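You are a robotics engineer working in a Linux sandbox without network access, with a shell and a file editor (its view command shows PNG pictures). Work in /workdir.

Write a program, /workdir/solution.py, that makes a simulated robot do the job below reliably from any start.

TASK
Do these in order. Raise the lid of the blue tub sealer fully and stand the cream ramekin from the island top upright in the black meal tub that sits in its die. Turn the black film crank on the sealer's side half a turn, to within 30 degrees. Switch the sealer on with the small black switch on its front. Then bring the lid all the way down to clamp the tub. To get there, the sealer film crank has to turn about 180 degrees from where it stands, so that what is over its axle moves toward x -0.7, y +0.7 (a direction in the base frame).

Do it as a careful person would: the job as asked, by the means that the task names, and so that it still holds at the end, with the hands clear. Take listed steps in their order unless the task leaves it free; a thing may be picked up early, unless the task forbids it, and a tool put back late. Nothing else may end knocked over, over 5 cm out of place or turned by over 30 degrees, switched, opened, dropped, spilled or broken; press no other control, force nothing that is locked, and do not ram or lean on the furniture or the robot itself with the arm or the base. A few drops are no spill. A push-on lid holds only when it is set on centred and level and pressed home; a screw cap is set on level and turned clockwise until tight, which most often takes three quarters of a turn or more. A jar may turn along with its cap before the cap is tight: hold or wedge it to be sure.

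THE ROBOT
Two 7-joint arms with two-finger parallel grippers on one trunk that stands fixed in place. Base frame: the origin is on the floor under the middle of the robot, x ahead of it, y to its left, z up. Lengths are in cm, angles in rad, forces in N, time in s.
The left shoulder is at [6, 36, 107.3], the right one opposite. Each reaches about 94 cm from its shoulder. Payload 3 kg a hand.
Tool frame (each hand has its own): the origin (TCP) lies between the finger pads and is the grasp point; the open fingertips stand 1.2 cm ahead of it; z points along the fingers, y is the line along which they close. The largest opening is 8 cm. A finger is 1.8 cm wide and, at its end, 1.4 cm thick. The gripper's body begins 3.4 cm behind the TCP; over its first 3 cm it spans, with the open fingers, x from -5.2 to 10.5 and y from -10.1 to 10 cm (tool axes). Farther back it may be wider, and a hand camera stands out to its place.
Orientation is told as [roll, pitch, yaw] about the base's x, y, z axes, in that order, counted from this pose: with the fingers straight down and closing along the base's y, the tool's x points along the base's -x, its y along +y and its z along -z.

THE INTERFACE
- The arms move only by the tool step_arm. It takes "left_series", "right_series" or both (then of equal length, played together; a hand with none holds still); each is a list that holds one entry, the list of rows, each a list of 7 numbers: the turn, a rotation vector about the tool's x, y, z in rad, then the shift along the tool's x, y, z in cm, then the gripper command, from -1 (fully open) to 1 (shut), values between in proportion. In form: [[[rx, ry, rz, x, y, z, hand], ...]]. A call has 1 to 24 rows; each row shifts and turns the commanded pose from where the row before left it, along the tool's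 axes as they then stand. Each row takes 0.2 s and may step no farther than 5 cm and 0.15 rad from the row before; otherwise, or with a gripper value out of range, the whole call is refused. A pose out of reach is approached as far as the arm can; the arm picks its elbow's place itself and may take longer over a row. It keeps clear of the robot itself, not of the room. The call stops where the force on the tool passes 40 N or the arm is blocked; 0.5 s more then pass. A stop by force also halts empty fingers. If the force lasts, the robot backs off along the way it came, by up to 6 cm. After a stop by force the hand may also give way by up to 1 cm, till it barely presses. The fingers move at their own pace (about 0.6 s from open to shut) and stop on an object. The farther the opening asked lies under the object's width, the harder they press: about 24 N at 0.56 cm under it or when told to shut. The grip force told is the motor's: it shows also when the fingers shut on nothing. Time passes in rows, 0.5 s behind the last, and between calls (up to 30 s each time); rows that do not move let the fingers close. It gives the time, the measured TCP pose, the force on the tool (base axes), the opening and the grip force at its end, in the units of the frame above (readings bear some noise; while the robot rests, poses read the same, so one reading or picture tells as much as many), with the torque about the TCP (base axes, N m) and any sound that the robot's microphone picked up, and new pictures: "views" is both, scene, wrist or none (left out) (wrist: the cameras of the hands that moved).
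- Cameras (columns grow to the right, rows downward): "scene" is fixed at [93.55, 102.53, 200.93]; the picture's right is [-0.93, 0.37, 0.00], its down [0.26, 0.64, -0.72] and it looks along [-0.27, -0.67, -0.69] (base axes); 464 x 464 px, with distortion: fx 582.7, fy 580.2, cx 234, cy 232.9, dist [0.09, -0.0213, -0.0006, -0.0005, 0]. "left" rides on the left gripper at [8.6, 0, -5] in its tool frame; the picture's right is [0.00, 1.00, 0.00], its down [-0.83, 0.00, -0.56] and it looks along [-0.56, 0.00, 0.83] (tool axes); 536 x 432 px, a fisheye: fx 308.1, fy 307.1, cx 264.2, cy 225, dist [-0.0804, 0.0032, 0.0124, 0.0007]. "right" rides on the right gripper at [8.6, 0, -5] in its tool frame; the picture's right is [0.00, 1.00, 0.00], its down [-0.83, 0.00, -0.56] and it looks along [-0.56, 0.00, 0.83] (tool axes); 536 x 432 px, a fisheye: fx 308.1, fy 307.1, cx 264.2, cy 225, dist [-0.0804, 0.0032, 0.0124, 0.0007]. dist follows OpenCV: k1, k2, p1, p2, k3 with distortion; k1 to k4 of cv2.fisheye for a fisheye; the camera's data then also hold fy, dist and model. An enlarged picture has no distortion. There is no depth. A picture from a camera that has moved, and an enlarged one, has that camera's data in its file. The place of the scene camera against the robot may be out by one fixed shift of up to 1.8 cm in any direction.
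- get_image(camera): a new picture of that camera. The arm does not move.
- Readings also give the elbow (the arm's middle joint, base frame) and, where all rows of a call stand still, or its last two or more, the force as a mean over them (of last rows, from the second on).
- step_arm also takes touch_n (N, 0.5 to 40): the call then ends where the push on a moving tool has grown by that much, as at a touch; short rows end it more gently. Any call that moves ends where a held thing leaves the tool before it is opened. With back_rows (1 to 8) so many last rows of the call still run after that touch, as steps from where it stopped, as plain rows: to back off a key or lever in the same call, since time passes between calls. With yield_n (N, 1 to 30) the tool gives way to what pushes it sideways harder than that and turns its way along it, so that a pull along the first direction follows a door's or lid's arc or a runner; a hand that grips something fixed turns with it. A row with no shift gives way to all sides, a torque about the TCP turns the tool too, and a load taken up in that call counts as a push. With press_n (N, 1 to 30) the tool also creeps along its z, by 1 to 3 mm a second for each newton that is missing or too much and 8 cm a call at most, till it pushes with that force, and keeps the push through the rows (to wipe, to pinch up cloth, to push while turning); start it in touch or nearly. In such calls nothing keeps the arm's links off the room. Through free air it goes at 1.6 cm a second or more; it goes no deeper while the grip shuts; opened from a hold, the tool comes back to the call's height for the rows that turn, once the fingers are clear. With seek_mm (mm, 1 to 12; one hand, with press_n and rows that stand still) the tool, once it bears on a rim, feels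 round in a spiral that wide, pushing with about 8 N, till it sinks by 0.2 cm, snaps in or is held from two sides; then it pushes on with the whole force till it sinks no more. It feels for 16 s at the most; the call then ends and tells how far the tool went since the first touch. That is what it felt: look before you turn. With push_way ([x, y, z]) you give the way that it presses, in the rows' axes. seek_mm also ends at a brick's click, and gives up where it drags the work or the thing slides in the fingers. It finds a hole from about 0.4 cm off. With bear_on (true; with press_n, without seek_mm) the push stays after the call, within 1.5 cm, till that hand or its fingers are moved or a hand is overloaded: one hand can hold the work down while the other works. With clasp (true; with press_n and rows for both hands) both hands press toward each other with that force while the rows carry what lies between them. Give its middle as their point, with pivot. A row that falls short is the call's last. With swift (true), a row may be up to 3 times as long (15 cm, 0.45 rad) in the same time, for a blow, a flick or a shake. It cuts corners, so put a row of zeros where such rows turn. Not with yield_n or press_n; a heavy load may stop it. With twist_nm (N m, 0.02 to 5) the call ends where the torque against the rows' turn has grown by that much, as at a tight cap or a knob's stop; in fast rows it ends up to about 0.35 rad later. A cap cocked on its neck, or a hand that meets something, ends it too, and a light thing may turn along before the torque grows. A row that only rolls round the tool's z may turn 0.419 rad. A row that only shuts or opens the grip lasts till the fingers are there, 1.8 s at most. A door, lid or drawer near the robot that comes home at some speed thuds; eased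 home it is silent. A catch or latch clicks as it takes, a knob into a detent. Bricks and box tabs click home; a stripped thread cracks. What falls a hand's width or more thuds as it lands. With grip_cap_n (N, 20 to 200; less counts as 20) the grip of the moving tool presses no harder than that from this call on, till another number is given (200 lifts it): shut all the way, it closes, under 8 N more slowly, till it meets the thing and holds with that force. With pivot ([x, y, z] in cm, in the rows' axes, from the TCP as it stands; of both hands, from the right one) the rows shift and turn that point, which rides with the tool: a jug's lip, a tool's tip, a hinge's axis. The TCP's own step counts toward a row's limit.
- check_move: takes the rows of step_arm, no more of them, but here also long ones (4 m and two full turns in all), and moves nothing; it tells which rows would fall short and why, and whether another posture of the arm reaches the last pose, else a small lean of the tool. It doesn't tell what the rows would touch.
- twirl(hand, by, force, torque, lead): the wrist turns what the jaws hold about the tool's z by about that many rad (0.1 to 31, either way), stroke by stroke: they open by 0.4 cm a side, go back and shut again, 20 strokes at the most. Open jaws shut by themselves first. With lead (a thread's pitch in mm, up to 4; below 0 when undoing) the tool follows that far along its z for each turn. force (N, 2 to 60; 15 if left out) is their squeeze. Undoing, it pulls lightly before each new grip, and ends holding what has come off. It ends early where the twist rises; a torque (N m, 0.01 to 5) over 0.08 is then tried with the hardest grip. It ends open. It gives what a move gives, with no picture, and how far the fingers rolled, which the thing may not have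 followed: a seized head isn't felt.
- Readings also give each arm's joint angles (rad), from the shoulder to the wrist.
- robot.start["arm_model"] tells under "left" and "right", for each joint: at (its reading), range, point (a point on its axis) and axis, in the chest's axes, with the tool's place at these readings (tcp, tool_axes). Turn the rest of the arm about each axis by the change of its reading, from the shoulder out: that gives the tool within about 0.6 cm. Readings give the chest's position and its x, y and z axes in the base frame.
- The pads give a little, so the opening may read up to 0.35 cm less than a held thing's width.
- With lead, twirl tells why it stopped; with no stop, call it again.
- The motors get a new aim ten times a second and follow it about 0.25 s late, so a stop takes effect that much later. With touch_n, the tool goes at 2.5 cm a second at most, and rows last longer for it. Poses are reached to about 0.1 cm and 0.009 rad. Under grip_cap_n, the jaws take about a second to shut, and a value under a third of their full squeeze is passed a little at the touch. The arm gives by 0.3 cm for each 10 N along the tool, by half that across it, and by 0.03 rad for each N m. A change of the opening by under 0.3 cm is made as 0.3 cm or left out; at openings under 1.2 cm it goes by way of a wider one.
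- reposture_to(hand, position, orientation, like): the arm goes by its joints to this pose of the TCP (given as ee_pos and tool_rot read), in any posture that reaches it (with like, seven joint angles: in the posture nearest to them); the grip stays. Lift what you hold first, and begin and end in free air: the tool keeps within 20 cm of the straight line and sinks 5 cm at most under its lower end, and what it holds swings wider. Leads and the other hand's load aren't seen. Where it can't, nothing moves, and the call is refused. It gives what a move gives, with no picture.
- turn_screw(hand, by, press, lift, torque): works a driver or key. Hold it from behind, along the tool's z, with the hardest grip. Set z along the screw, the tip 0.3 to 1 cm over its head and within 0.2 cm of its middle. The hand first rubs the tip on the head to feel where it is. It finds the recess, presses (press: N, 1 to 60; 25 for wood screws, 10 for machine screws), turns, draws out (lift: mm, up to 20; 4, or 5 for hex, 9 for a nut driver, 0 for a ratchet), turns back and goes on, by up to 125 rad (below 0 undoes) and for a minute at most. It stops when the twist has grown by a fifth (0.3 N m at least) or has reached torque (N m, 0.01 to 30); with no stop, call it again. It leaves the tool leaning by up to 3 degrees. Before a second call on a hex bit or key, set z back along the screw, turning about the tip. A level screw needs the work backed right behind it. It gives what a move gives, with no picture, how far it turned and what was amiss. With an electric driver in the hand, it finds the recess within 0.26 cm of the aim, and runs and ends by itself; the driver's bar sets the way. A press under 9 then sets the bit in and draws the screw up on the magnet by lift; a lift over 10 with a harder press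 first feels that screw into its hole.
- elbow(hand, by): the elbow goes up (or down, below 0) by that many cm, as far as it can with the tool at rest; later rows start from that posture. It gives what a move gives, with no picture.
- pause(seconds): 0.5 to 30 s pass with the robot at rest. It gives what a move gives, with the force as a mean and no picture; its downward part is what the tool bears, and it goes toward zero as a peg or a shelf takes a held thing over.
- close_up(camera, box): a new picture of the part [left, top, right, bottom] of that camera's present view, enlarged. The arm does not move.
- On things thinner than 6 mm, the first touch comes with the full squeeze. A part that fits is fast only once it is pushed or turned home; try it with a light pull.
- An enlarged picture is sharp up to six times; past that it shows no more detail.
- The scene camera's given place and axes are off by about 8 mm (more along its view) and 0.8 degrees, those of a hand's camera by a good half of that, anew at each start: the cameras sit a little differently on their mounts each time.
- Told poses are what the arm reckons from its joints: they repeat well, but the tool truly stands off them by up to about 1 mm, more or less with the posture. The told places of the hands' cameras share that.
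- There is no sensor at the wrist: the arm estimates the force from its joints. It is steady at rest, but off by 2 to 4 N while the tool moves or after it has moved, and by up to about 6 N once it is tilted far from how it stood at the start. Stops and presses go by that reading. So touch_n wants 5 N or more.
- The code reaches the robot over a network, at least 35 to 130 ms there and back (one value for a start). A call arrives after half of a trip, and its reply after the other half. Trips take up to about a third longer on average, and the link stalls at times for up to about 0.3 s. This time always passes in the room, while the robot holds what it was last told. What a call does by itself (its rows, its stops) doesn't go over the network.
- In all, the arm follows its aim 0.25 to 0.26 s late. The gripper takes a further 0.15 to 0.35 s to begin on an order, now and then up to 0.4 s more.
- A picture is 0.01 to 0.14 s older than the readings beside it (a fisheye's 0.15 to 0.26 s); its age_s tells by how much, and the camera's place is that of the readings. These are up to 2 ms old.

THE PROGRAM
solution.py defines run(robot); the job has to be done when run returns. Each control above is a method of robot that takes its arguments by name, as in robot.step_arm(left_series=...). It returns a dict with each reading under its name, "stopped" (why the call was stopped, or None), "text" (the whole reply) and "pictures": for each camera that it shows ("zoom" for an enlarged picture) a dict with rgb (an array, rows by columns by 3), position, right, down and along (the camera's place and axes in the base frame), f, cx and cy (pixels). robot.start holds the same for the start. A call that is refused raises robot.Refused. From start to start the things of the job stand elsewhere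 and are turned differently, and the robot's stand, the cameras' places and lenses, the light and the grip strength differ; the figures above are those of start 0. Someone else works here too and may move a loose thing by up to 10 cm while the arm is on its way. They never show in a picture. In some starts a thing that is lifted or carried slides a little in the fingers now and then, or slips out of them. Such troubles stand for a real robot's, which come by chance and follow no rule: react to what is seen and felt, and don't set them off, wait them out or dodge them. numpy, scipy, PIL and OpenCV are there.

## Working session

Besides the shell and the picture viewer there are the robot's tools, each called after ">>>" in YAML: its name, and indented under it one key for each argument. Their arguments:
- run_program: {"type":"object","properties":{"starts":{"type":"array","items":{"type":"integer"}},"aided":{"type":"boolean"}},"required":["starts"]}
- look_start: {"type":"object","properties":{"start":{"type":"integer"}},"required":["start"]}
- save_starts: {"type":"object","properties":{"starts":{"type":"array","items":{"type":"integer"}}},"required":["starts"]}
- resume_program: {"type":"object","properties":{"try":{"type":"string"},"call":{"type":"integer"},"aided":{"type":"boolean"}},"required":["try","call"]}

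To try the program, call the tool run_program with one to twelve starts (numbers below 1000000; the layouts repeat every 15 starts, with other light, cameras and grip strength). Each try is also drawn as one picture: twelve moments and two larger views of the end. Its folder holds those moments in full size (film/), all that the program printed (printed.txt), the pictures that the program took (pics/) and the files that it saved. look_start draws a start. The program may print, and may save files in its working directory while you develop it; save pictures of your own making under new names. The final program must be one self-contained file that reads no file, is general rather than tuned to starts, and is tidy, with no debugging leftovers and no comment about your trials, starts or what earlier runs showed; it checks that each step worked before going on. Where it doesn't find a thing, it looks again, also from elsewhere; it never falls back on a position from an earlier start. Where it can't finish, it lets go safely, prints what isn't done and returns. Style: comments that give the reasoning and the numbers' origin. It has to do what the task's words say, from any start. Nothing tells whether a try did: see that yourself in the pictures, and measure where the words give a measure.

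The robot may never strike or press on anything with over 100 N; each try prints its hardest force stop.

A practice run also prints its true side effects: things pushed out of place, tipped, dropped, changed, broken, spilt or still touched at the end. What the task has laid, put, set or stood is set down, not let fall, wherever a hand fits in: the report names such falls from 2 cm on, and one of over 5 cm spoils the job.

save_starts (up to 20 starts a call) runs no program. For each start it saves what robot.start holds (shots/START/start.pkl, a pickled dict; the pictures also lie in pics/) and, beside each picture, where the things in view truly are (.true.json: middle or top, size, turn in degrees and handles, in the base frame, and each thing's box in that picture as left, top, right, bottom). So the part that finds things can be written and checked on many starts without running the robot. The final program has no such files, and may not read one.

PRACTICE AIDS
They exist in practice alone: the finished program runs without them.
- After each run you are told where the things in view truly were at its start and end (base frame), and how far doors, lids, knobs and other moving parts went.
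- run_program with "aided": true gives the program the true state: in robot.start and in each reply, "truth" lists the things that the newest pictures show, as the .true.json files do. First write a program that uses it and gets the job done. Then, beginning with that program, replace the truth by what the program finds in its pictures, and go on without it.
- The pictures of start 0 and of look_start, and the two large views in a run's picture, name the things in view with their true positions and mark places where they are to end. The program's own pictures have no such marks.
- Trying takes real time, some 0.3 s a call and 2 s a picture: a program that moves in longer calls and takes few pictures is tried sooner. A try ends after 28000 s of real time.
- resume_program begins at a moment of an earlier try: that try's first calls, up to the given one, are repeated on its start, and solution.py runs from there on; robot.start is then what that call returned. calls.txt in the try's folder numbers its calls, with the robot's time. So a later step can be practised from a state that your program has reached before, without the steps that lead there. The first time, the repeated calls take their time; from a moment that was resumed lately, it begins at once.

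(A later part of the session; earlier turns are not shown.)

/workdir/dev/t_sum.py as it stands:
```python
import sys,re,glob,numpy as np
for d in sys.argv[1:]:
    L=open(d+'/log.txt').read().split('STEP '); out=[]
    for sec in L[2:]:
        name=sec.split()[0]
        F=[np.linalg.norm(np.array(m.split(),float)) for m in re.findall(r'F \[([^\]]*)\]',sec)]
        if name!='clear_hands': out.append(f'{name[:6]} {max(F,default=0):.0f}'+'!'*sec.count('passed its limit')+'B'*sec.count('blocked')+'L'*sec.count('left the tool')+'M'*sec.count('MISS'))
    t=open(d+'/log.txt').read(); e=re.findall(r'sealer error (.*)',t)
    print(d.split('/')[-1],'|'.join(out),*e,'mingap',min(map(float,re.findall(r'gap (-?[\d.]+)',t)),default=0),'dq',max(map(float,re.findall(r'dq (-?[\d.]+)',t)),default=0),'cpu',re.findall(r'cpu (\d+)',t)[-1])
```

>>> run_program:
  starts: [30,33,34,35,36,38,39,40,42,43,44,18]
  aided: true

```text
start 30: the program ran to its end; ended at 222 s after 146 calls; force stops 1, the hardest at 40 N; side effects: none; picture: runs/018_start30/film.png
truly, at the start (base frame, cm): sealer lid middle [83.9, 23.7, 101.6], turned to 3.0 degrees (shut 0.0, open 85.0); ramekin middle [67.9, 31.6, 90.0], turned 170.0 degrees; sealer film crank middle [94.6, 11.6, 97.2], turned to -0.0 degrees (shut 0.0, open 360.0); tub sealer power switch middle [81.0, 40.7, 90.9], turned to -0.0 degrees (shut 0.0, open 50.0)
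truly, at the end (base frame, cm): sealer lid middle [83.9, 23.6, 101.1], turned to 0.1 degrees (shut 0.0, open 85.0); sealer film crank middle [94.6, 11.6, 96.8], turned to 182.6 degrees (shut 0.0, open 360.0); tub sealer power switch middle [81.0, 40.7, 92.3], turned to 49.9 degrees (shut 0.0, open 50.0)
truly, parts that move: sealer lid turns from 0 (shut) to 85 (open) degrees: 3 at the start, 0.1 to 85 on the way, 0.1 at the end; sealer film crank turns from 0 (shut) to 360 (open) degrees: -0 at the start, -0 to 182.6 on the way, 182.6 at the end; tub sealer power switch turns from 0 (shut) to 50 (open) degrees: -0 at the start, -0 to 49.9 on the way, 49.9 at the end; label printer print button slides from 0 (shut) to 5 (open) mm: -0 at the start, -0 to -0 on the way, -0 at the end; thermometer switch slides from 0 (shut) to 12 (open) mm: 0 at the start, 0 to 0 on the way, 0 at the end; printer roll cover turns from 0 (shut) to 95 (open) degrees: -0 at the start, -0 to -0 on the way, -0 at the end; label printer power switch turns from 0 (shut) to 50 (open) degrees: -0 at the start, -0 to -0 on the way, -0 at the end; spray bottle trigger turns from 0 (shut) to 20 (open) degrees: -0 at the start, -0 to -0 on the way, -0 at the end
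Done: ramekin in the tub, crank turned, sealer on, lid clamped.

start 33: the program ran to its end; ended at 223 s after 141 calls; force stops 0; side effects: none; picture: runs/018_start33/film.png
truly, at the start (base frame, cm): sealer lid middle [71.0, -27.6, 101.6], turned to 3.0 degrees (shut 0.0, open 85.0); ramekin middle [61.7, 5.9, 90.0], turned 90.0 degrees; sealer film crank middle [70.0, -43.7, 97.2], turned to -0.0 degrees (shut 0.0, open 360.0); tub sealer power switch middle [81.0, -13.6, 90.9], turned to -0.0 degrees (shut 0.0, open 50.0)
truly, at the end (base frame, cm): sealer lid middle [71.0, -27.6, 101.1], turned to 0.1 degrees (shut 0.0, open 85.0); ramekin middle [70.7, -26.7, 96.9], turned 38.0 degrees; sealer film crank middle [70.0, -43.7, 96.8], turned to 179.2 degrees (shut 0.0, open 360.0); tub sealer power switch middle [81.0, -13.6, 92.3], turned to 49.8 degrees (shut 0.0, open 50.0)
truly, parts that move: sealer lid turns from 0 (shut) to 85 (open) degrees: 3 at the start, -0 to 85 on the way, 0.1 at the end; sealer film crank turns from 0 (shut) to 360 (open) degrees: -0 at the start, -0 to 179.2 on the way, 179.2 at the end; tub sealer power switch turns from 0 (shut) to 50 (open) degrees: -0 at the start, -0 to 49.8 on the way, 49.8 at the end; label printer print button slides from 0 (shut) to 5 (open) mm: -0 at the start, -0 to -0 on the way, -0 at the end; printer roll cover turns from 0 (shut) to 95 (open) degrees: -0 at the start, -0 to -0 on the way, -0 at the end; label printer power switch turns from 0 (shut) to 50 (open) degrees: -0 at the start, -0 to -0 on the way, -0 at the end; spray bottle trigger turns from 0 (shut) to 20 (open) degrees: -0 at the start, -0 to -0 on the way, -0 at the end; thermometer switch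 slides from 0 (shut) to 12 (open) mm: 0 at the start, 0 to 0 on the way, 0 at the end
Done: ramekin in the tub, crank turned, sealer on, lid clamped.

start 34: the program ran to its end; ended at 257 s after 173 calls; force stops 0; side effects: none; picture: runs/018_start34/film.png
truly, at the start (base frame, cm): sealer lid middle [30.7, -69.7, 101.6], turned to 3.0 degrees (shut 0.0, open 85.0); ramekin middle [36.8, -42.4, 90.0], turned -135.0 degrees; sealer film crank middle [18.6, -80.4, 97.2], turned to -0.0 degrees (shut 0.0, open 360.0); tub sealer power switch middle [47.7, -66.9, 90.9], turned to -0.0 degrees (shut 0.0, open 50.0)
truly, at the end (base frame, cm): sealer lid middle [30.7, -69.7, 101.1], turned to 0.1 degrees (shut 0.0, open 85.0); ramekin middle [31.4, -69.1, 96.9], turned 180.0 degrees; sealer film crank middle [18.6, -80.4, 96.8], turned to 171.0 degrees (shut 0.0, open 360.0); tub sealer power switch middle [47.7, -66.9, 92.3], turned to 49.8 degrees (shut 0.0, open 50.0)
truly, parts that move: sealer lid turns from 0 (shut) to 85 (open) degrees: 3 at the start, -0 to 85 on the way, 0.1 at the end; sealer film crank turns from 0 (shut) to 360 (open) degrees: -0 at the start, -0 to 171 on the way, 171 at the end; tub sealer power switch turns from 0 (shut) to 50 (open) degrees: -0 at the start, -0 to 49.8 on the way, 49.8 at the end; label printer print button slides from 0 (shut) to 5 (open) mm: -0 at the start, -0 to -0 on the way, -0 at the end; spray bottle trigger turns from 0 (shut) to 20 (open) degrees: -0 at the start, -0 to -0 on the way, -0 at the end; printer roll cover turns from 0 (shut) to 95 (open) degrees: -0 at the start, -0 to -0 on the way, -0 at the end; label printer power switch turns from 0 (shut) to 50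 (open) degrees: -0 at the start, -0 to -0 on the way, -0 at the end; thermometer switch slides from 0 (shut) to 12 (open) mm: 0 at the start, 0 to 0 on the way, 0 at the end
Done: ramekin in the tub, crank turned, sealer on, lid clamped.

start 35: the program ran to its end; ended at 209 s after 142 calls; force stops 0; side effects: none; picture: runs/018_start35/film.png
truly, at the start (base frame, cm): sealer lid middle [69.7, 30.7, 101.6], turned to 3.0 degrees (shut 0.0, open 85.0); ramekin middle [40.0, 48.1, 90.0], turned 138.0 degrees; sealer film crank middle [80.4, 18.7, 97.2], turned to -0.0 degrees (shut 0.0, open 360.0); tub sealer power switch middle [66.8, 47.7, 90.9], turned to -0.0 degrees (shut 0.0, open 50.0)
truly, at the end (base frame, cm): sealer lid middle [69.7, 30.7, 101.1], turned to 0.1 degrees (shut 0.0, open 85.0); sealer film crank middle [80.4, 18.7, 96.8], turned to 179.5 degrees (shut 0.0, open 360.0); tub sealer power switch middle [66.8, 47.7, 92.3], turned to 49.8 degrees (shut 0.0, open 50.0)
truly, parts that move: sealer lid turns from 0 (shut) to 85 (open) degrees: 3 at the start, 0.1 to 85 on the way, 0.1 at the end; sealer film crank turns from 0 (shut) to 360 (open) degrees: -0 at the start, -2.7 to 179.5 on the way, 179.5 at the end; tub sealer power switch turns from 0 (shut) to 50 (open) degrees: -0 at the start, -0 to 49.8 on the way, 49.8 at the end; spray bottle trigger turns from 0 (shut) to 20 (open) degrees: -0 at the start, -0 to -0 on the way, -0 at the end; printer roll cover turns from 0 (shut) to 95 (open) degrees: -0 at the start, -0 to -0 on the way, -0 at the end; label printer print button slides from 0 (shut) to 5 (open) mm: -0 at the start, -0 to -0 on the way, -0 at the end; label printer power switch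 turns from 0 (shut) to 50 (open) degrees: -0 at the start, -0 to -0 on the way, -0 at the end; thermometer switch slides from 0 (shut) to 12 (open) mm: 0 at the start, 0 to 0 on the way, 0 at the end
Done: ramekin in the tub, crank turned, sealer on, lid clamped.

start 36: the program ran to its end; ended at 208 s after 138 calls; force stops 0; side effects: none; picture: runs/018_start36/film.png
truly, at the start (base frame, cm): sealer lid middle [69.7, 30.7, 101.6], turned to 3.0 degrees (shut 0.0, open 85.0); ramekin middle [39.5, 39.9, 90.0], turned -3.0 degrees; sealer film crank middle [80.4, 18.6, 97.2], turned to -0.0 degrees (shut 0.0, open 360.0); tub sealer power switch middle [66.9, 47.7, 90.9], turned to -0.0 degrees (shut 0.0, open 50.0)
truly, at the end (base frame, cm): sealer lid middle [69.7, 30.7, 101.1], turned to 0.1 degrees (shut 0.0, open 85.0); sealer film crank middle [80.4, 18.6, 96.8], turned to 178.9 degrees (shut 0.0, open 360.0); tub sealer power switch middle [66.9, 47.7, 92.3], turned to 49.8 degrees (shut 0.0, open 50.0)
truly, parts that move: sealer lid turns from 0 (shut) to 85 (open) degrees: 3 at the start, 0.1 to 85 on the way, 0.1 at the end; sealer film crank turns from 0 (shut) to 360 (open) degrees: -0 at the start, -0 to 178.9 on the way, 178.9 at the end; tub sealer power switch turns from 0 (shut) to 50 (open) degrees: -0 at the start, -0 to 49.8 on the way, 49.8 at the end; label printer print button slides from 0 (shut) to 5 (open) mm: -0 at the start, -0 to -0 on the way, -0 at the end; spray bottle trigger turns from 0 (shut) to 20 (open) degrees: -0 at the start, -0 to -0 on the way, -0 at the end; printer roll cover turns from 0 (shut) to 95 (open) degrees: -0 at the start, -0 to -0 on the way, -0 at the end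; label printer power switch turns from 0 (shut) to 50 (open) degrees: -0 at the start, -0 to -0 on the way, -0 at the end; thermometer switch slides from 0 (shut) to 12 (open) mm: 0 at the start, 0 to 0 on the way, 0 at the end
Done: ramekin in the tub, crank turned, sealer on, lid clamped.

start 38: the program ran to its end; ended at 190 s after 124 calls; force stops 0; side effects: none; picture: runs/018_start38/film.png
truly, at the start (base frame, cm): sealer lid middle [71.0, 22.4, 101.6], turned to 3.0 degrees (shut 0.0, open 85.0); ramekin middle [65.6, 48.8, 90.0], turned -163.0 degrees; sealer film crank middle [70.1, 6.3, 97.2], turned to -0.0 degrees (shut 0.0, open 360.0); tub sealer power switch middle [81.0, 36.4, 90.9], turned to -0.0 degrees (shut 0.0, open 50.0)
truly, at the end (base frame, cm): sealer lid middle [71.0, 22.4, 101.1], turned to 0.1 degrees (shut 0.0, open 85.0); sealer film crank middle [70.1, 6.3, 96.8], turned to 179.8 degrees (shut 0.0, open 360.0); tub sealer power switch middle [81.0, 36.4, 92.3], turned to 49.8 degrees (shut 0.0, open 50.0)
truly, parts that move: sealer lid turns from 0 (shut) to 85 (open) degrees: 3 at the start, -0 to 85 on the way, 0.1 at the end; sealer film crank turns from 0 (shut) to 360 (open) degrees: -0 at the start, -1.1 to 179.8 on the way, 179.8 at the end; tub sealer power switch turns from 0 (shut) to 50 (open) degrees: -0 at the start, -0 to 49.8 on the way, 49.8 at the end; printer roll cover turns from 0 (shut) to 95 (open) degrees: -0 at the start, -0 to -0 on the way, -0 at the end; spray bottle trigger turns from 0 (shut) to 20 (open) degrees: -0 at the start, -0 to -0 on the way, -0 at the end; label printer print button slides from 0 (shut) to 5 (open) mm: -0 at the start, -0 to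 -0 on the way, -0 at the end; label printer power switch turns from 0 (shut) to 50 (open) degrees: -0 at the start, -0 to -0 on the way, -0 at the end; fork drawer slides from 0 (shut) to 384 (open) mm: 0 at the start, 0 to 0 on the way, 0 at the end
Done: ramekin in the tub, crank turned, sealer on, lid clamped.

start 39: the program ran to its end; ended at 236 s after 152 calls; force stops 0; side effects: none; picture: runs/018_start39/film.png
truly, at the start (base frame, cm): sealer lid middle [76.8, 23.6, 101.6], turned to 3.0 degrees (shut 0.0, open 85.0); ramekin middle [30.3, 48.9, 90.0], turned -45.0 degrees; sealer film crank middle [87.5, 11.6, 97.2], turned to -0.0 degrees (shut 0.0, open 360.0); tub sealer power switch middle [73.9, 40.6, 90.9], turned to -0.0 degrees (shut 0.0, open 50.0)
truly, at the end (base frame, cm): sealer lid middle [76.8, 23.6, 101.1], turned to 0.1 degrees (shut 0.0, open 85.0); sealer film crank middle [87.5, 11.6, 96.8], turned to 177.0 degrees (shut 0.0, open 360.0); tub sealer power switch middle [73.9, 40.6, 92.3], turned to 49.9 degrees (shut 0.0, open 50.0)
truly, parts that move: sealer lid turns from 0 (shut) to 85 (open) degrees: 3 at the start, 0 to 85 on the way, 0.1 at the end; sealer film crank turns from 0 (shut) to 360 (open) degrees: -0 at the start, -2.4 to 177 on the way, 177 at the end; tub sealer power switch turns from 0 (shut) to 50 (open) degrees: -0 at the start, -0 to 49.9 on the way, 49.9 at the end; label printer print button slides from 0 (shut) to 5 (open) mm: -0 at the start, -0 to -0 on the way, -0 at the end; spray bottle trigger turns from 0 (shut) to 20 (open) degrees: -0 at the start, -0 to -0 on the way, -0 at the end; printer roll cover turns from 0 (shut) to 95 (open) degrees: -0 at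 the start, -0 to -0 on the way, -0 at the end; label printer power switch turns from 0 (shut) to 50 (open) degrees: -0 at the start, -0 to -0 on the way, -0 at the end; thermometer switch slides from 0 (shut) to 12 (open) mm: 0 at the start, 0 to 0 on the way, 0 at the end
Done: ramekin in the tub, crank turned, sealer on, lid clamped.

start 40: the program ran to its end; ended at 211 s after 143 calls; force stops 0; side effects: none; picture: runs/018_start40/film.png
truly, at the start (base frame, cm): sealer lid middle [66.2, 34.2, 101.6], turned to 3.0 degrees (shut 0.0, open 85.0); ramekin middle [41.6, 52.8, 90.0], turned -138.0 degrees; sealer film crank middle [76.9, 22.2, 97.2], turned to -0.0 degrees (shut 0.0, open 360.0); tub sealer power switch middle [63.3, 51.2, 90.9], turned to -0.0 degrees (shut 0.0, open 50.0)
truly, at the end (base frame, cm): sealer lid middle [66.2, 34.2, 101.1], turned to 0.1 degrees (shut 0.0, open 85.0); sealer film crank middle [76.9, 22.2, 96.8], turned to 177.3 degrees (shut 0.0, open 360.0); tub sealer power switch middle [63.3, 51.2, 92.3], turned to 49.8 degrees (shut 0.0, open 50.0)
truly, parts that move: sealer lid turns from 0 (shut) to 85 (open) degrees: 3 at the start, -0 to 85 on the way, 0.1 at the end; sealer film crank turns from 0 (shut) to 360 (open) degrees: -0 at the start, -5 to 177.3 on the way, 177.3 at the end; tub sealer power switch turns from 0 (shut) to 50 (open) degrees: -0 at the start, -0 to 49.8 on the way, 49.8 at the end; label printer print button slides from 0 (shut) to 5 (open) mm: -0 at the start, -0 to -0 on the way, -0 at the end; printer roll cover turns from 0 (shut) to 95 (open) degrees: -0 at the start, -0 to -0 on the way, -0 at the end; spray bottle trigger turns from 0 (shut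) to 20 (open) degrees: -0 at the start, -0 to -0 on the way, -0 at the end; thermometer switch slides from 0 (shut) to 12 (open) mm: 0 at the start, 0 to 0 on the way, 0 at the end; label printer power switch turns from 0 (shut) to 50 (open) degrees: -0 at the start, -0 to -0 on the way, -0 at the end
Done: ramekin in the tub, crank turned, sealer on, lid clamped.

start 42: the program ran to its end; ended at 230 s after 141 calls; force stops 0; side effects: none; picture: runs/018_start42/film.png
truly, at the start (base frame, cm): sealer lid middle [71.0, -22.6, 101.6], turned to 3.0 degrees (shut 0.0, open 85.0); ramekin middle [76.2, 9.0, 90.0], turned 96.0 degrees; sealer film crank middle [70.0, -38.7, 97.2], turned to -0.0 degrees (shut 0.0, open 360.0); tub sealer power switch middle [81.0, -8.6, 90.9], turned to -0.0 degrees (shut 0.0, open 50.0)
truly, at the end (base frame, cm): sealer lid middle [71.0, -22.6, 101.1], turned to 0.1 degrees (shut 0.0, open 85.0); ramekin middle [70.9, -22.7, 96.9], turned 25.0 degrees; meal tub middle [71.0, -22.0, 96.7], turned 0.0 degrees; sealer film crank middle [70.0, -38.7, 96.8], turned to 181.7 degrees (shut 0.0, open 360.0); tub sealer power switch middle [81.0, -8.6, 92.3], turned to 49.8 degrees (shut 0.0, open 50.0)
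truly, parts that move: sealer lid turns from 0 (shut) to 85 (open) degrees: 3 at the start, -0 to 85 on the way, 0.1 at the end; sealer film crank turns from 0 (shut) to 360 (open) degrees: -0 at the start, -0.7 to 181.7 on the way, 181.7 at the end; tub sealer power switch turns from 0 (shut) to 50 (open) degrees: -0 at the start, -0 to 49.8 on the way, 49.8 at the end; label printer print button slides from 0 (shut) to 5 (open) mm: -0 at the start, -0 to -0 on the way, -0 at the end; printer roll cover turns from 0 (shut) to 95 (open) degrees: -0 at the start, -0 to -0 on the way, -0 at the end; label printer power switch turns from 0 (shut) to 50 (open) degrees: -0 at the start, -0 to -0 on the way, -0 at the end; spray bottle trigger turns from 0 (shut) to 20 (open) degrees: -0 at the start, -0 to -0 on the way, -0 at the end; thermometer switch slides from 0 (shut) to 12 (open) mm: 0 at the start, 0 to 0 on the way, 0 at the end
Done: ramekin in the tub, crank turned, sealer on, lid clamped.

start 43: the program ran to its end; ended at 223 s after 140 calls; force stops 0; side effects: none; picture: runs/018_start43/film.png
truly, at the start (base frame, cm): sealer lid middle [47.4, -16.0, 101.6], turned to 3.0 degrees (shut 0.0, open 85.0); ramekin middle [74.0, -0.5, 90.0], turned 61.0 degrees; sealer film crank middle [31.3, -15.1, 97.2], turned to -0.0 degrees (shut 0.0, open 360.0); tub sealer power switch middle [61.4, -26.0, 90.9], turned to -0.0 degrees (shut 0.0, open 50.0); label printer plug middle [29.2, -45.0, 107.5], turned 90.0 degrees
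truly, at the end (base frame, cm): sealer lid middle [47.4, -16.0, 101.1], turned to 0.1 degrees (shut 0.0, open 85.0); ramekin middle [48.7, -15.9, 96.9], turned 1.0 degrees; meal tub middle [48.0, -16.0, 96.7], turned -90.0 degrees; sealer film crank middle [31.3, -15.1, 96.8], turned to 175.6 degrees (shut 0.0, open 360.0); tub sealer power switch middle [61.4, -26.0, 92.3], turned to 49.9 degrees (shut 0.0, open 50.0); label printer plug middle [29.2, -45.0, 107.5], turned 90.0 degrees
truly, parts that move: sealer lid turns from 0 (shut) to 85 (open) degrees: 3 at the start, -0 to 85 on the way, 0.1 at the end; sealer film crank turns from 0 (shut) to 360 (open) degrees: -0 at the start, -0.1 to 175.7 on the way, 175.6 at the end; tub sealer power switch turns from 0 (shut) to 50 (open) degrees: -0 at the start, -0 to 49.9 on the way, 49.9 at the end; label printer print button slides from 0 (shut) to 5 (open) mm: -0 at the start, -0 to -0 on the way, -0 at the end; spray bottle trigger turns from 0 (shut) to 20 (open) degrees: -0 at the start, -0 to -0 on the way, -0 at the end; printer roll cover turns from 0 (shut) to 95 (open) degrees: -0 at the start, -0 to -0 on the way, -0 at the end; label printer power switch turns from 0 (shut) to 50 (open) degrees: -0 at the start, -0 to -0 on the way, -0 at the end; thermometer switch slides from 0 (shut) to 12 (open) mm: 0 at the start, 0 to 0 on the way, 0 at the end
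Done: ramekin in the tub, crank turned, sealer on, lid clamped.

start 44: the program ran to its end; ended at 237 s after 157 calls; force stops 0; side effects: none; picture: runs/018_start44/film.png
truly, at the start (base frame, cm): sealer lid middle [83.9, 16.6, 101.6], turned to 3.0 degrees (shut 0.0, open 85.0); ramekin middle [65.5, 27.0, 90.0], turned -67.0 degrees; sealer film crank middle [94.6, 4.5, 97.2], turned to -0.0 degrees (shut 0.0, open 360.0); tub sealer power switch middle [81.0, 33.6, 90.9], turned to -0.0 degrees (shut 0.0, open 50.0)
truly, at the end (base frame, cm): sealer lid middle [83.9, 16.6, 101.1], turned to 0.1 degrees (shut 0.0, open 85.0); sealer film crank middle [94.6, 4.5, 96.8], turned to 181.1 degrees (shut 0.0, open 360.0); tub sealer power switch middle [81.0, 33.6, 92.3], turned to 49.9 degrees (shut 0.0, open 50.0)
truly, parts that move: sealer lid turns from 0 (shut) to 85 (open) degrees: 3 at the start, -0 to 85 on the way, 0.1 at the end; sealer film crank turns from 0 (shut) to 360 (open) degrees: -0 at the start, -1.7 to 181.1 on the way, 181.1 at the end; tub sealer power switch turns from 0 (shut) to 50 (open) degrees: -0 at the start, -0 to 49.9 on the way, 49.9 at the end; label printer print button slides from 0 (shut) to 5 (open) mm: -0 at the start, -0 to -0 on the way, -0 at the end; printer roll cover turns from 0 (shut) to 95 (open) degrees: -0 at the start, -0 to -0 on the way, -0 at the end; spray bottle trigger turns from 0 (shut) to 20 (open) degrees: -0 at the start, -0 to -0 on the way, -0 at the end; label printer power switch turns from 0 (shut) to 50 (open) degrees: -0 at the start, -0 to -0 on the way, -0 at the end; thermometer switch slides from 0 (shut) to 12 (open) mm: 0 at the start, 0 to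 0 on the way, 0 at the end
Done: ramekin in the tub, crank turned, sealer on, lid clamped.

start 18: the program ran to its end; ended at 221 s after 138 calls; force stops 0; side effects: none; picture: runs/018_start18/film.png
truly, at the start (base frame, cm): sealer lid middle [71.0, -27.6, 101.6], turned to 3.0 degrees (shut 0.0, open 85.0); ramekin middle [61.7, 5.9, 90.0], turned 90.0 degrees; sealer film crank middle [70.0, -43.7, 97.2], turned to -0.0 degrees (shut 0.0, open 360.0); tub sealer power switch middle [81.0, -13.6, 90.9], turned to -0.0 degrees (shut 0.0, open 50.0)
truly, at the end (base frame, cm): sealer lid middle [71.0, -27.6, 101.1], turned to 0.1 degrees (shut 0.0, open 85.0); ramekin middle [71.3, -26.9, 96.9], turned 49.0 degrees; sealer film crank middle [70.0, -43.7, 96.8], turned to 179.2 degrees (shut 0.0, open 360.0); tub sealer power switch middle [81.0, -13.6, 92.3], turned to 49.9 degrees (shut 0.0, open 50.0)
truly, parts that move: sealer lid turns from 0 (shut) to 85 (open) degrees: 3 at the start, -0 to 83.3 on the way, 0.1 at the end; sealer film crank turns from 0 (shut) to 360 (open) degrees: -0 at the start, -0 to 179.2 on the way, 179.2 at the end; tub sealer power switch turns from 0 (shut) to 50 (open) degrees: -0 at the start, -0 to 49.9 on the way, 49.9 at the end; printer roll cover turns from 0 (shut) to 95 (open) degrees: -0 at the start, -0 to -0 on the way, -0 at the end; spray bottle trigger turns from 0 (shut) to 20 (open) degrees: -0 at the start, -0 to -0 on the way, -0 at the end; label printer print button slides from 0 (shut) to 5 (open) mm: -0 at the start, -0 to -0 on the way, -0 at the end; label printer power switch turns from 0 (shut) to 50 (open) degrees: -0 at the start, -0 to -0 on the way, -0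 at the end; thermometer switch slides from 0 (shut) to 12 (open) mm: 0 at the start, 0 to 0 on the way, 0 at the end
Done: ramekin in the tub, crank turned, sealer on, lid clamped.
```

```bash
cd /workdir; python3 dev/t_sum.py runs/018*; sed -n '/STEP raise/,/STEP load/p' runs/018_start18/log.txt | cut -c1-150;  grep -B4 -A3 "passed its" runs/018_start30/log.txt | cut -c1-200; grep -h "heard" runs/01[4-8]*/log.txt | grep -o "heard[^']*" | sort | uniq -c; grep -ho "\[[\"'][a-z][^]]*" runs/01[4-8]*/log.txt | sed 's/[0-9]\+/N/g' | cut -c1-90 | sort | uniq -c
```

```text
018_start18 raise_ 10|load_r 2|wind_f 5|switch 13|clamp_ 21 [ 0.17  0.19  0.01 -0.02] mingap 5.3 dq 0.26 cpu 14
018_start30 raise_ 10|load_r 4|wind_f 7|switch 12|clamp_ 20! [-0.02  0.08 -0.16 -0.39] mingap 4.6 dq 0.15 cpu 9
018_start33 raise_ 12|load_r 2|wind_f 8|switch 13|clamp_ 18 [-0.05  0.21  0.04 -0.01] mingap 5.2 dq 0.26 cpu 13
018_start34 raise_ 13|load_r 2|wind_f 16|switch 15|clamp_ 26 [ 0.1   0.11  0.06 -0.11] mingap 3.2 dq 0.16 cpu 17
018_start35 raise_ 13|load_r 3|wind_f 18|switch 15|clamp_ 20 [ 0.15 -0.08  0.11  0.26] mingap 5.3 dq 0.14 cpu 10
018_start36 raise_ 15|load_r 2|wind_f 7|switch 17|clamp_ 19 [ 0.03  0.07 -0.04 -0.02] mingap 5.3 dq 0.13 cpu 10
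018_start38 raise_ 14|load_r 3|wind_f 6|switch 14|clamp_ 20 [-0.15 -0.05  0.06  0.14] mingap 4.3 dq 0.12 cpu 9
018_start39 raise_ 10|load_r 2|wind_f 7|switch 16|clamp_ 23 [ 0.13 -0.    0.2   0.15] mingap 5.5 dq 0.14 cpu 11
018_start40 raise_ 16|load_r 4|wind_f 12|switch 17|clamp_ 29 [-0.09 -0.11  0.05  0.24] mingap 5.0 dq 0.22 cpu 11
018_start42 raise_ 13|load_r 4|wind_f 6|switch 14|clamp_ 20 [-0.   -0.08  0.08  0.08] mingap 4.4 dq 0.14 cpu 12
018_start43 raise_ 12|load_r 4|wind_f 13|switch 14|clamp_ 25 [-0.05  0.19 -0.02 -0.08] mingap 2.1 dq 0.11 cpu 16
018_start44 raise_ 14|load_r 4|wind_f 5|switch 15|clamp_ 16 [-0.24  0.05 -0.02  0.37] mingap 2.3 dq 0.15 cpu 11
STEP raise_lid cpu 4
24 step r t 36.4 at [-3.76 23.15 17.1 ] F [ 0.1 -0.3  1.2] w 3.65  
BEGIN right score 2.47 best 2.47 choice 93 len 17 {'lid': 3.0, 'crank': 0.0, 'switch': 0.0}
25 step r t 38.5 at [-2.92 19.96 16.05] F [-0.1  0.9  1. ] w 3.65 i1 dq 0.06 gap 7.5 m 0.60 
26 step r t 41.9 at [-1.94 16.7  14.98] F [-0.9 -0.   1.3] w 3.65 i2 dq 0.07 gap 6.6 m 0.61 
27 step r t 44.1 at [-1.91 16.71 14.94] F [-0.9  0.2  1.1] w 1.57 i2 dq 0.07 gap 6.4 m 0.60 
28 step r t 47.1 at [-1.89 10.11 30.86] F [-0.   7.8 -7. ] w 1.57 i8 dq 0.06 gap 21.2 m 0.98 
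29 step r t 50.2 at [-1.88 -5.54 39.3 ] F [0.5 7.8 2.7] w 1.6 i14 dq 0.09 gap 21.8 m 0.80 
30 step r t 53.5 at [-1.89 -6.46 39.42] F [ 0.2  2.2 -1. ] w 1.57 i14 dq 0.07 gap 7.2 m 0.77 ["stopped in row 13 (right hand): the force on the tool c
31 step r t 54.4 at [-1.89 -6.45 39.42] F [-0.1  0.4  0.8] w 1.57 i14 dq 0.07 gap 7.0 m 0.77 
32 step r t 55.6 at [-1.89 -6.45 39.42] F [0.2 1.1 0.4] w 3.58 i14 dq 0.08 gap 7.0 m 0.77 
33 step r t 57.0 at [-3.67 -7.44 46.03] F [0.7 1.5 0.6] w 3.58 i16 dq 0.09 gap 13.7 m 0.73 
34 pic right [(([-9.5, 35.7,  2. ]), 0)] {'r lid': 83.2, 'crank': -0.0, 'witch': -0.0}
35 pic scene [(([-9.5, 35.7,  2. ]), 0)] {'r lid': 83.2, 'crank': -0.0, 'witch': -0.0}
SEEN lid ((84.0), (81.0), (85.0)) felt 83.8 2
STEP load_ramekin cpu 5
134 step l t 209.0 at [-2.03 16.65 14.73] F [-2.6 -1.9 13.3] w 1.57 i9 dq 0.08 gap 6.4 m 0.79 
135 step l t 209.7 at [-2.03 16.65 14.68] F [-3.4 -2.7 14.2] w 1.57 i9 dq 0.07 gap 6.2 m 0.78 
136 step l t 210.5 at [-1.99 16.68 14.61] F [-3.2 -1.6 16.1] w 1.57 i9 dq 0.07 gap 6.0 m 0.77 
137 step l t 211.2 at [-1.98 16.69 14.56] F [-6.4 -0.4 19.3] w 1.57 i9 dq 0.07 gap 6.0 m 0.77 
138 step l t 212.4 at [-2.   16.71 13.88] F [-1.1 -0.6 -1.5] w 1.58 i9 dq 0.06 gap 5.4 m 0.76 ['heard: click', 'stopped in row 1 (left hand): the force on the tool passed its limit at 40 N (the readin
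139 step l t 213.2 at [-2.   16.71 13.96] F [-1.1  0.1 -1.6] w 1.57 i9 dq 0.06 gap 5.5 m 0.76 
140 step l t 214.3 at [-2.01 16.7  13.96] F [-0.7  0.1 -1.6] w 3.57 i9 dq 0.06 gap 5.5 m 0.76 
141 step l t 215.6 at [-1.92 23.4  16.  ] F [-1.  -1.8 -2. ] w 3.57 i11 dq 0.06 gap 7.5 m 0.79 
     66 heard: click
     53 ["stopped in row N (left hand): the force on the tool changed by as much as was asked; the
     19 ["stopped in row N (right hand): the force on the tool changed by as much as was asked; th
     64 ['heard: click'
      1 ['heard: click', 'stopped in row N (left hand): the force on the tool passed its limit at 
      1 ['heard: click', 'stopped in row N (right hand): the force on the tool passed its limit at
      2 ['stopped in row N (right hand): the force on the tool passed its limit at N N (the readin
```

```bash
cd /workdir; cat > dev/t_ram.py <<'E'
import sys,re,numpy as np
for d in sys.argv[1:]:
    t=open(d+'/log.txt').read()
    P=[(np.array(m[0].split(','),float),m[1]) for m in re.findall(r'pic \w+ \[\(\(\[([^\]]*)\]\), (\d+)\)',t)]
    out=[P[0]]
    for p in P[1:]:
        if np.abs(p[0]-out[-1][0]).max()>0.3 or p[1]!=out[-1][1]: out.append(p)
    sec=t.split('STEP load_ramekin')[1].split('STEP')[0]
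    z=re.findall(r'at \[([^\]]*)\].*w (0\.\d+).*stopped',sec)
    print(d[5:],*[f'{p[0]}/{p[1]}' for p in out],'touch',[(a.split()[-1],w) for a,w in z])
E
python3 dev/t_ram.py runs/01[4578]*
```

```text
014_start13 [-15.1  28.9   2. ]/0 [-15.6  28.7   2.1]/0 touch []
014_start2 [-8.4 28.9  2. ]/0 [-8.2 29.5  2. ]/0 [-0.   2.7  9. ]/0 touch [('9.9', '0.51')]
014_start3 [-8.3 36.1  2. ]/0 [-9.7 35.4  2. ]/0 [-8.8 36.1  2. ]/0 [-9.3 35.7  2. ]/0 [-14.3  36.3   2. ]/0 [-0.2  2.4  8.9]/0 touch [('9.79', '0.41')]
014_start5 [-8.9 37.   2. ]/0 [-8.2 36.   2. ]/0 [-9.1 36.3  2. ]/0 [-8.9 35.7  2.2]/0 [-0.2  3.5  9.1]/0 touch [('9.77', '0.31')]
014_start6 [-14.   29.9   2. ]/0 [-14.7  30.7   2. ]/0 [-14.7  30.2   1.9]/0 [0.  3.3 8.8]/0 touch [('9.79', '0.3')]
014_start7 [-1.1 28.7  2. ]/0 [-0.7 29.3  2. ]/0 [-0.2 29.4  2. ]/0 [0.1 2.7 8.9]/0 touch [('9.82', '0.32')]
015_start10 [-4.4 33.3  2. ]/0 [-4.1 32.9  2. ]/0 [-0.1  2.5  8.9]/0 touch [('9.96', '0.51')]
015_start11 [-4.2 34.4  2. ]/0 [-6.3 34.   2. ]/0 [-6.3 34.4  2. ]/0 [-6.7 34.5  2. ]/0 [-0.1  3.3  8.9]/0 touch [('9.89', '0.32')]
015_start12 [ 5.2 34.5  2. ]/0 [ 4.8 34.5  2. ]/0 [ 5.2 34.5  2. ]/0 [-0.1  2.9  8.9]/0 touch [('9.95', '0.59')]
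015_start13 [-15.1  28.9   2. ]/0 [-15.6  28.6   2.1]/0 [0.  3.4 9. ]/0 touch [('10.08', '0.74')]
015_start14 [-5.4 22.5  2. ]/0 [-6.1 22.6  2. ]/0 [-5.4 22.5  2. ]/0 [-0.2  2.9  9.1]/0 touch [('10.08', '0.31')]
015_start7 [-1.1 28.7  2. ]/0 [-0.5 29.3  2. ]/0 [ 1.9 35.9  2. ]/0 [-0.1  3.5  8.9]/0 touch [('10.09', '0.32')]
015_start8 [-5.9 27.9  2. ]/0 [-5.8 28.7  2. ]/0 [0.1 2.8 8.9]/0 touch [('9.96', '0.68')]
015_start9 [-14.5  53.4   2. ]/0 [-14.9  53.2   2. ]/0 [0.6 2.6 8.9]/0 touch [('9.91', '0.37')]
017_start15 [-4.3 18.2  2. ]/0 [-5.1 19.3  2. ]/0 [-5.6 19.3  2.1]/0 [-0.   3.3  9. ]/0 touch [('10.02', '0.32')]
017_start16 [-11.7  30.4   2. ]/0 [-12.2  31.    2. ]/0 [-11.8  31.    2. ]/0 [-11.5  31.1   2. ]/0 [0.  3.4 8.9]/0 touch [('10.04', '0.49')]
017_start17 [-9.  30.3  2. ]/0 [-8.2 29.6  2. ]/0 [-9.  30.3  2. ]/0 [-8.6 29.6  2. ]/0 [-0.5 24.8  2. ]/0 [0.3 3.4 8.9]/0 touch [('9.99', '0.51')]
017_start19 [-15.5  25.3   2. ]/0 [-15.3  25.9   2.1]/0 [0.  3.4 9. ]/0 touch [('10.09', '0.32')]
017_start22 [ 0.5 30.   2. ]/0 [ 0.1 29.5  2. ]/0 [-0.4 29.8  2. ]/0 [-0.2 29.3  2. ]/0 [-0.2  2.7  8.9]/0 touch [('11.2', '0.68')]
017_start26 [-6.  34.4  2. ]/0 [-6.1 33.9  2. ]/0 [-6.  34.4  2. ]/0 [-6.6 34.4  2. ]/0 [-14.3  40.2   2. ]/0 [0.4 2.7 8.9]/0 touch [('9.96', '0.32')]
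017_start27 [ 6.7 34.1  2. ]/0 [ 5.8 34.   2. ]/0 [ 5.4 33.9  2. ]/0 [-0.   2.8  8.9]/0 touch [('9.91', '0.63')]
017_start28 [-15.4  28.9   2. ]/0 [0.  3.6 8.9]/0 touch [('9.99', '0.48')]
018_start18 [-8.  37.3  2. ]/0 [-10.5  34.8   2. ]/0 [-9.3 36.4  2. ]/0 [-9.5 35.7  2. ]/0 [0.1 2.9 8.9]/0 touch [('9.98', '0.68')]
018_start30 [-6.1 20.1  2. ]/0 [-5.8 19.   2. ]/0 [-5.6 19.3  2. ]/0 [-0.1  2.9  9.1]/0 touch [('9.98', '0.32')]
018_start33 [-9.  36.3  2. ]/0 [-8.9 35.6  2. ]/0 [-9.3 35.7  2. ]/0 [-0.3  3.1  8.9]/0 touch [('10.37', '0.63')]
018_start34 [-15.1  26.    2. ]/0 [-0.   3.2  8.8]/0 touch [('10.04', '0.3')]
018_start35 [-8.8 35.3  2. ]/0 [-8.7 35.8  1.9]/0 [0.4 3.4 8.8]/0 touch [('9.97', '0.31')]
018_start36 [-14.7  29.7   2. ]/0 [-15.   30.1   2. ]/0 [0.2 2.4 8.9]/0 touch [('10.63', '0.37')]
018_start38 [-5.5 28.2  2. ]/0 [-5.5 28.5  2. ]/0 [-5.2 28.9  1.9]/0 [-0.   3.2  8.8]/0 touch [('10.06', '0.7')]
018_start39 [-14.6  53.8   2. ]/0 [-15.8  53.2   2. ]/0 [-14.4  52.9   2. ]/0 [-15.   53.2   1.8]/0 [0.5 2.6 8.7]/0 touch [('9.92', '0.32')]
018_start40 [-3.1 32.1  2. ]/0 [-3.6 33.3  2. ]/0 [-4.  33.1  2. ]/0 [0.2 2.4 8.9]/0 touch [('9.97', '0.38')]
018_start42 [ 5.6 35.2  2. ]/0 [ 5.2 34.   2. ]/0 [-0.1  2.4  8.8]/0 touch [('10.44', '0.41')]
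018_start43 [-14.4  28.5   2. ]/0 [-15.2  29.6   2. ]/0 [-15.5  28.8   2. ]/0 [-0.1  3.5  8.9]/0 touch [('10.48', '0.61')]
018_start44 [-5.2 22.5  2. ]/0 [-5.6 22.5  2. ]/0 [-5.3 22.8  2. ]/0 [0.1 3.1 8.9]/0 touch [('9.99', '0.32')]
```

```bash
cd /workdir; for r in 017_start22 018_start36 018_start43; do sed -n '/STEP load_ram/,/STEP wind/p' runs/$r/log.txt | tail -11 | head -9| cut -c1-140; echo; done
```

```text
58 step l t 86.0 at [ 2.02 32.55  3.16] F [ 0.7 -0.4  0.3] w 2.61 i3 dq 0.11 gap 7.4 m 0.51 
59 step l t 87.1 at [ 2.03 32.56  3.13] F [ 0.6 -0.4  0.1] w 0.69 i3 dq 0.11 gap 7.4 m 0.51 
60 step l t 92.5 at [ 3.28 10.15 17.07] F [-1.  -0.8  0.2] w 0.68 i15 dq 0.09 gap 11.3 m 0.68 
61 step l t 94.0 at [ 3.56  4.45 17.14] F [-1.  -0.3 -1.6] w 0.68 i17 dq 0.07 gap 5.4 m 0.58 
62 step l t 96.8 at [ 3.55  4.43 11.68] F [-0.8  0.1 -0.6] w 0.68 i19 dq 0.05 gap 5.7 m 0.56 
63 step l t 98.5 at [ 3.58  4.4  11.2 ] F [-0.8  0.   0.5] w 0.68 i20 dq 0.07 gap 5.7 m 0.57 ["stopped in row 5 (left hand): the force on th
64 step l t 99.7 at [ 3.59  4.41 11.19] F [-1.1  0.3  0.8] w 2.57 i20 dq 0.07 gap 5.7 m 0.57 
65 step l t 101.1 at [ 3.59  4.53 19.99] F [-0.8  0.4 -1.4] w 2.57 i23 dq 0.07 gap 5.2 m 0.59 
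66 pic left [(([-0.2,  2.7,  8.9]), 0)] {'r lid': 85.0, 'crank': -0.0, 'witch': -0.0}

59 step l t 87.9 at [-12.89  27.08   3.17] F [-2.1 -0.8  0.9] w 2.55 i3 dq 0.08 gap 6.9 m 0.45 
60 step l t 89.0 at [-12.88  27.09   3.16] F [-1.9 -0.6  0.8] w 0.57 i3 dq 0.08 gap 6.9 m 0.45 
61 step l t 94.5 at [ 0.91  7.79 17.1 ] F [-2.1 -0.9 -0.6] w 0.37 i15 dq 0.06 gap 9.9 m 0.88 
62 step l t 95.9 at [ 3.98  3.1  17.08] F [-0.5 -1.9 -1.5] w 0.37 i17 dq 0.06 gap 5.6 m 0.74 
63 step l t 98.8 at [ 3.95  2.98 11.69] F [-0.1 -0.8 -1.7] w 0.37 i19 dq 0.06 gap 6.0 m 0.73 
64 step l t 101.0 at [ 3.99  3.05 10.63] F [-1.6 -1.2  0. ] w 0.37 i20 dq 0.06 gap 6.1 m 0.73 ["stopped in row 9 (left hand): the force on t
65 step l t 102.2 at [ 3.99  3.05 10.63] F [-1.9 -0.9  0.1] w 2.57 i20 dq 0.06 gap 6.1 m 0.73 
66 step l t 103.5 at [ 4.02  3.08 20.03] F [-0.4 -1.3 -0.5] w 2.57 i23 dq 0.05 gap 5.3 m 0.74 
67 pic left [(([0.2, 2.4, 8.9]), 0)] {'r lid': 85.0, 'crank': -0.0, 'witch': -0.0}

50 step l t 82.7 at [-17.88  25.56   3.1 ] F [ 2.  -0.7  1.2] w 2.59 i3 dq 0.07 gap 6.7 m 0.49 
51 step l t 83.9 at [-17.88  25.57   3.11] F [ 1.9 -0.4  0.7] w 0.7 i3 dq 0.07 gap 6.8 m 0.49 
52 step l t 89.3 at [-6.92  8.39 17.11] F [ 0.4 -0.8  0. ] w 0.61 i15 dq 0.04 gap 7.5 m 0.65 
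53 step l t 90.7 at [-3.88  4.14 17.12] F [ 2.3  0.9 -1.1] w 0.61 i17 dq 0.05 gap 4.5 m 0.65 
54 step l t 93.5 at [-3.91  4.26 11.69] F [ 0.3 -1.3 -1. ] w 0.61 i19 dq 0.04 gap 3.2 m 0.58 
55 step l t 96.0 at [-3.86  4.27 10.48] F [ 0.9 -0.8 -1.1] w 0.61 i20 dq 0.04 gap 3.2 m 0.57 ["stopped in row 10 (left hand): the force on t
56 step l t 97.2 at [-3.85  4.28 10.47] F [ 1.4 -0.7 -0.6] w 2.62 i20 dq 0.04 gap 3.4 m 0.57 
57 step l t 98.6 at [-3.85  4.4  20.01] F [-0.5  0.9 -0.6] w 2.62 i23 dq 0.06 gap 6.1 m 0.67 
58 pic left [(([-0.1,  3.5,  8.9]), 0)] {'r lid': 85.0, 'crank': -0.0, 'witch': -0.0}
```

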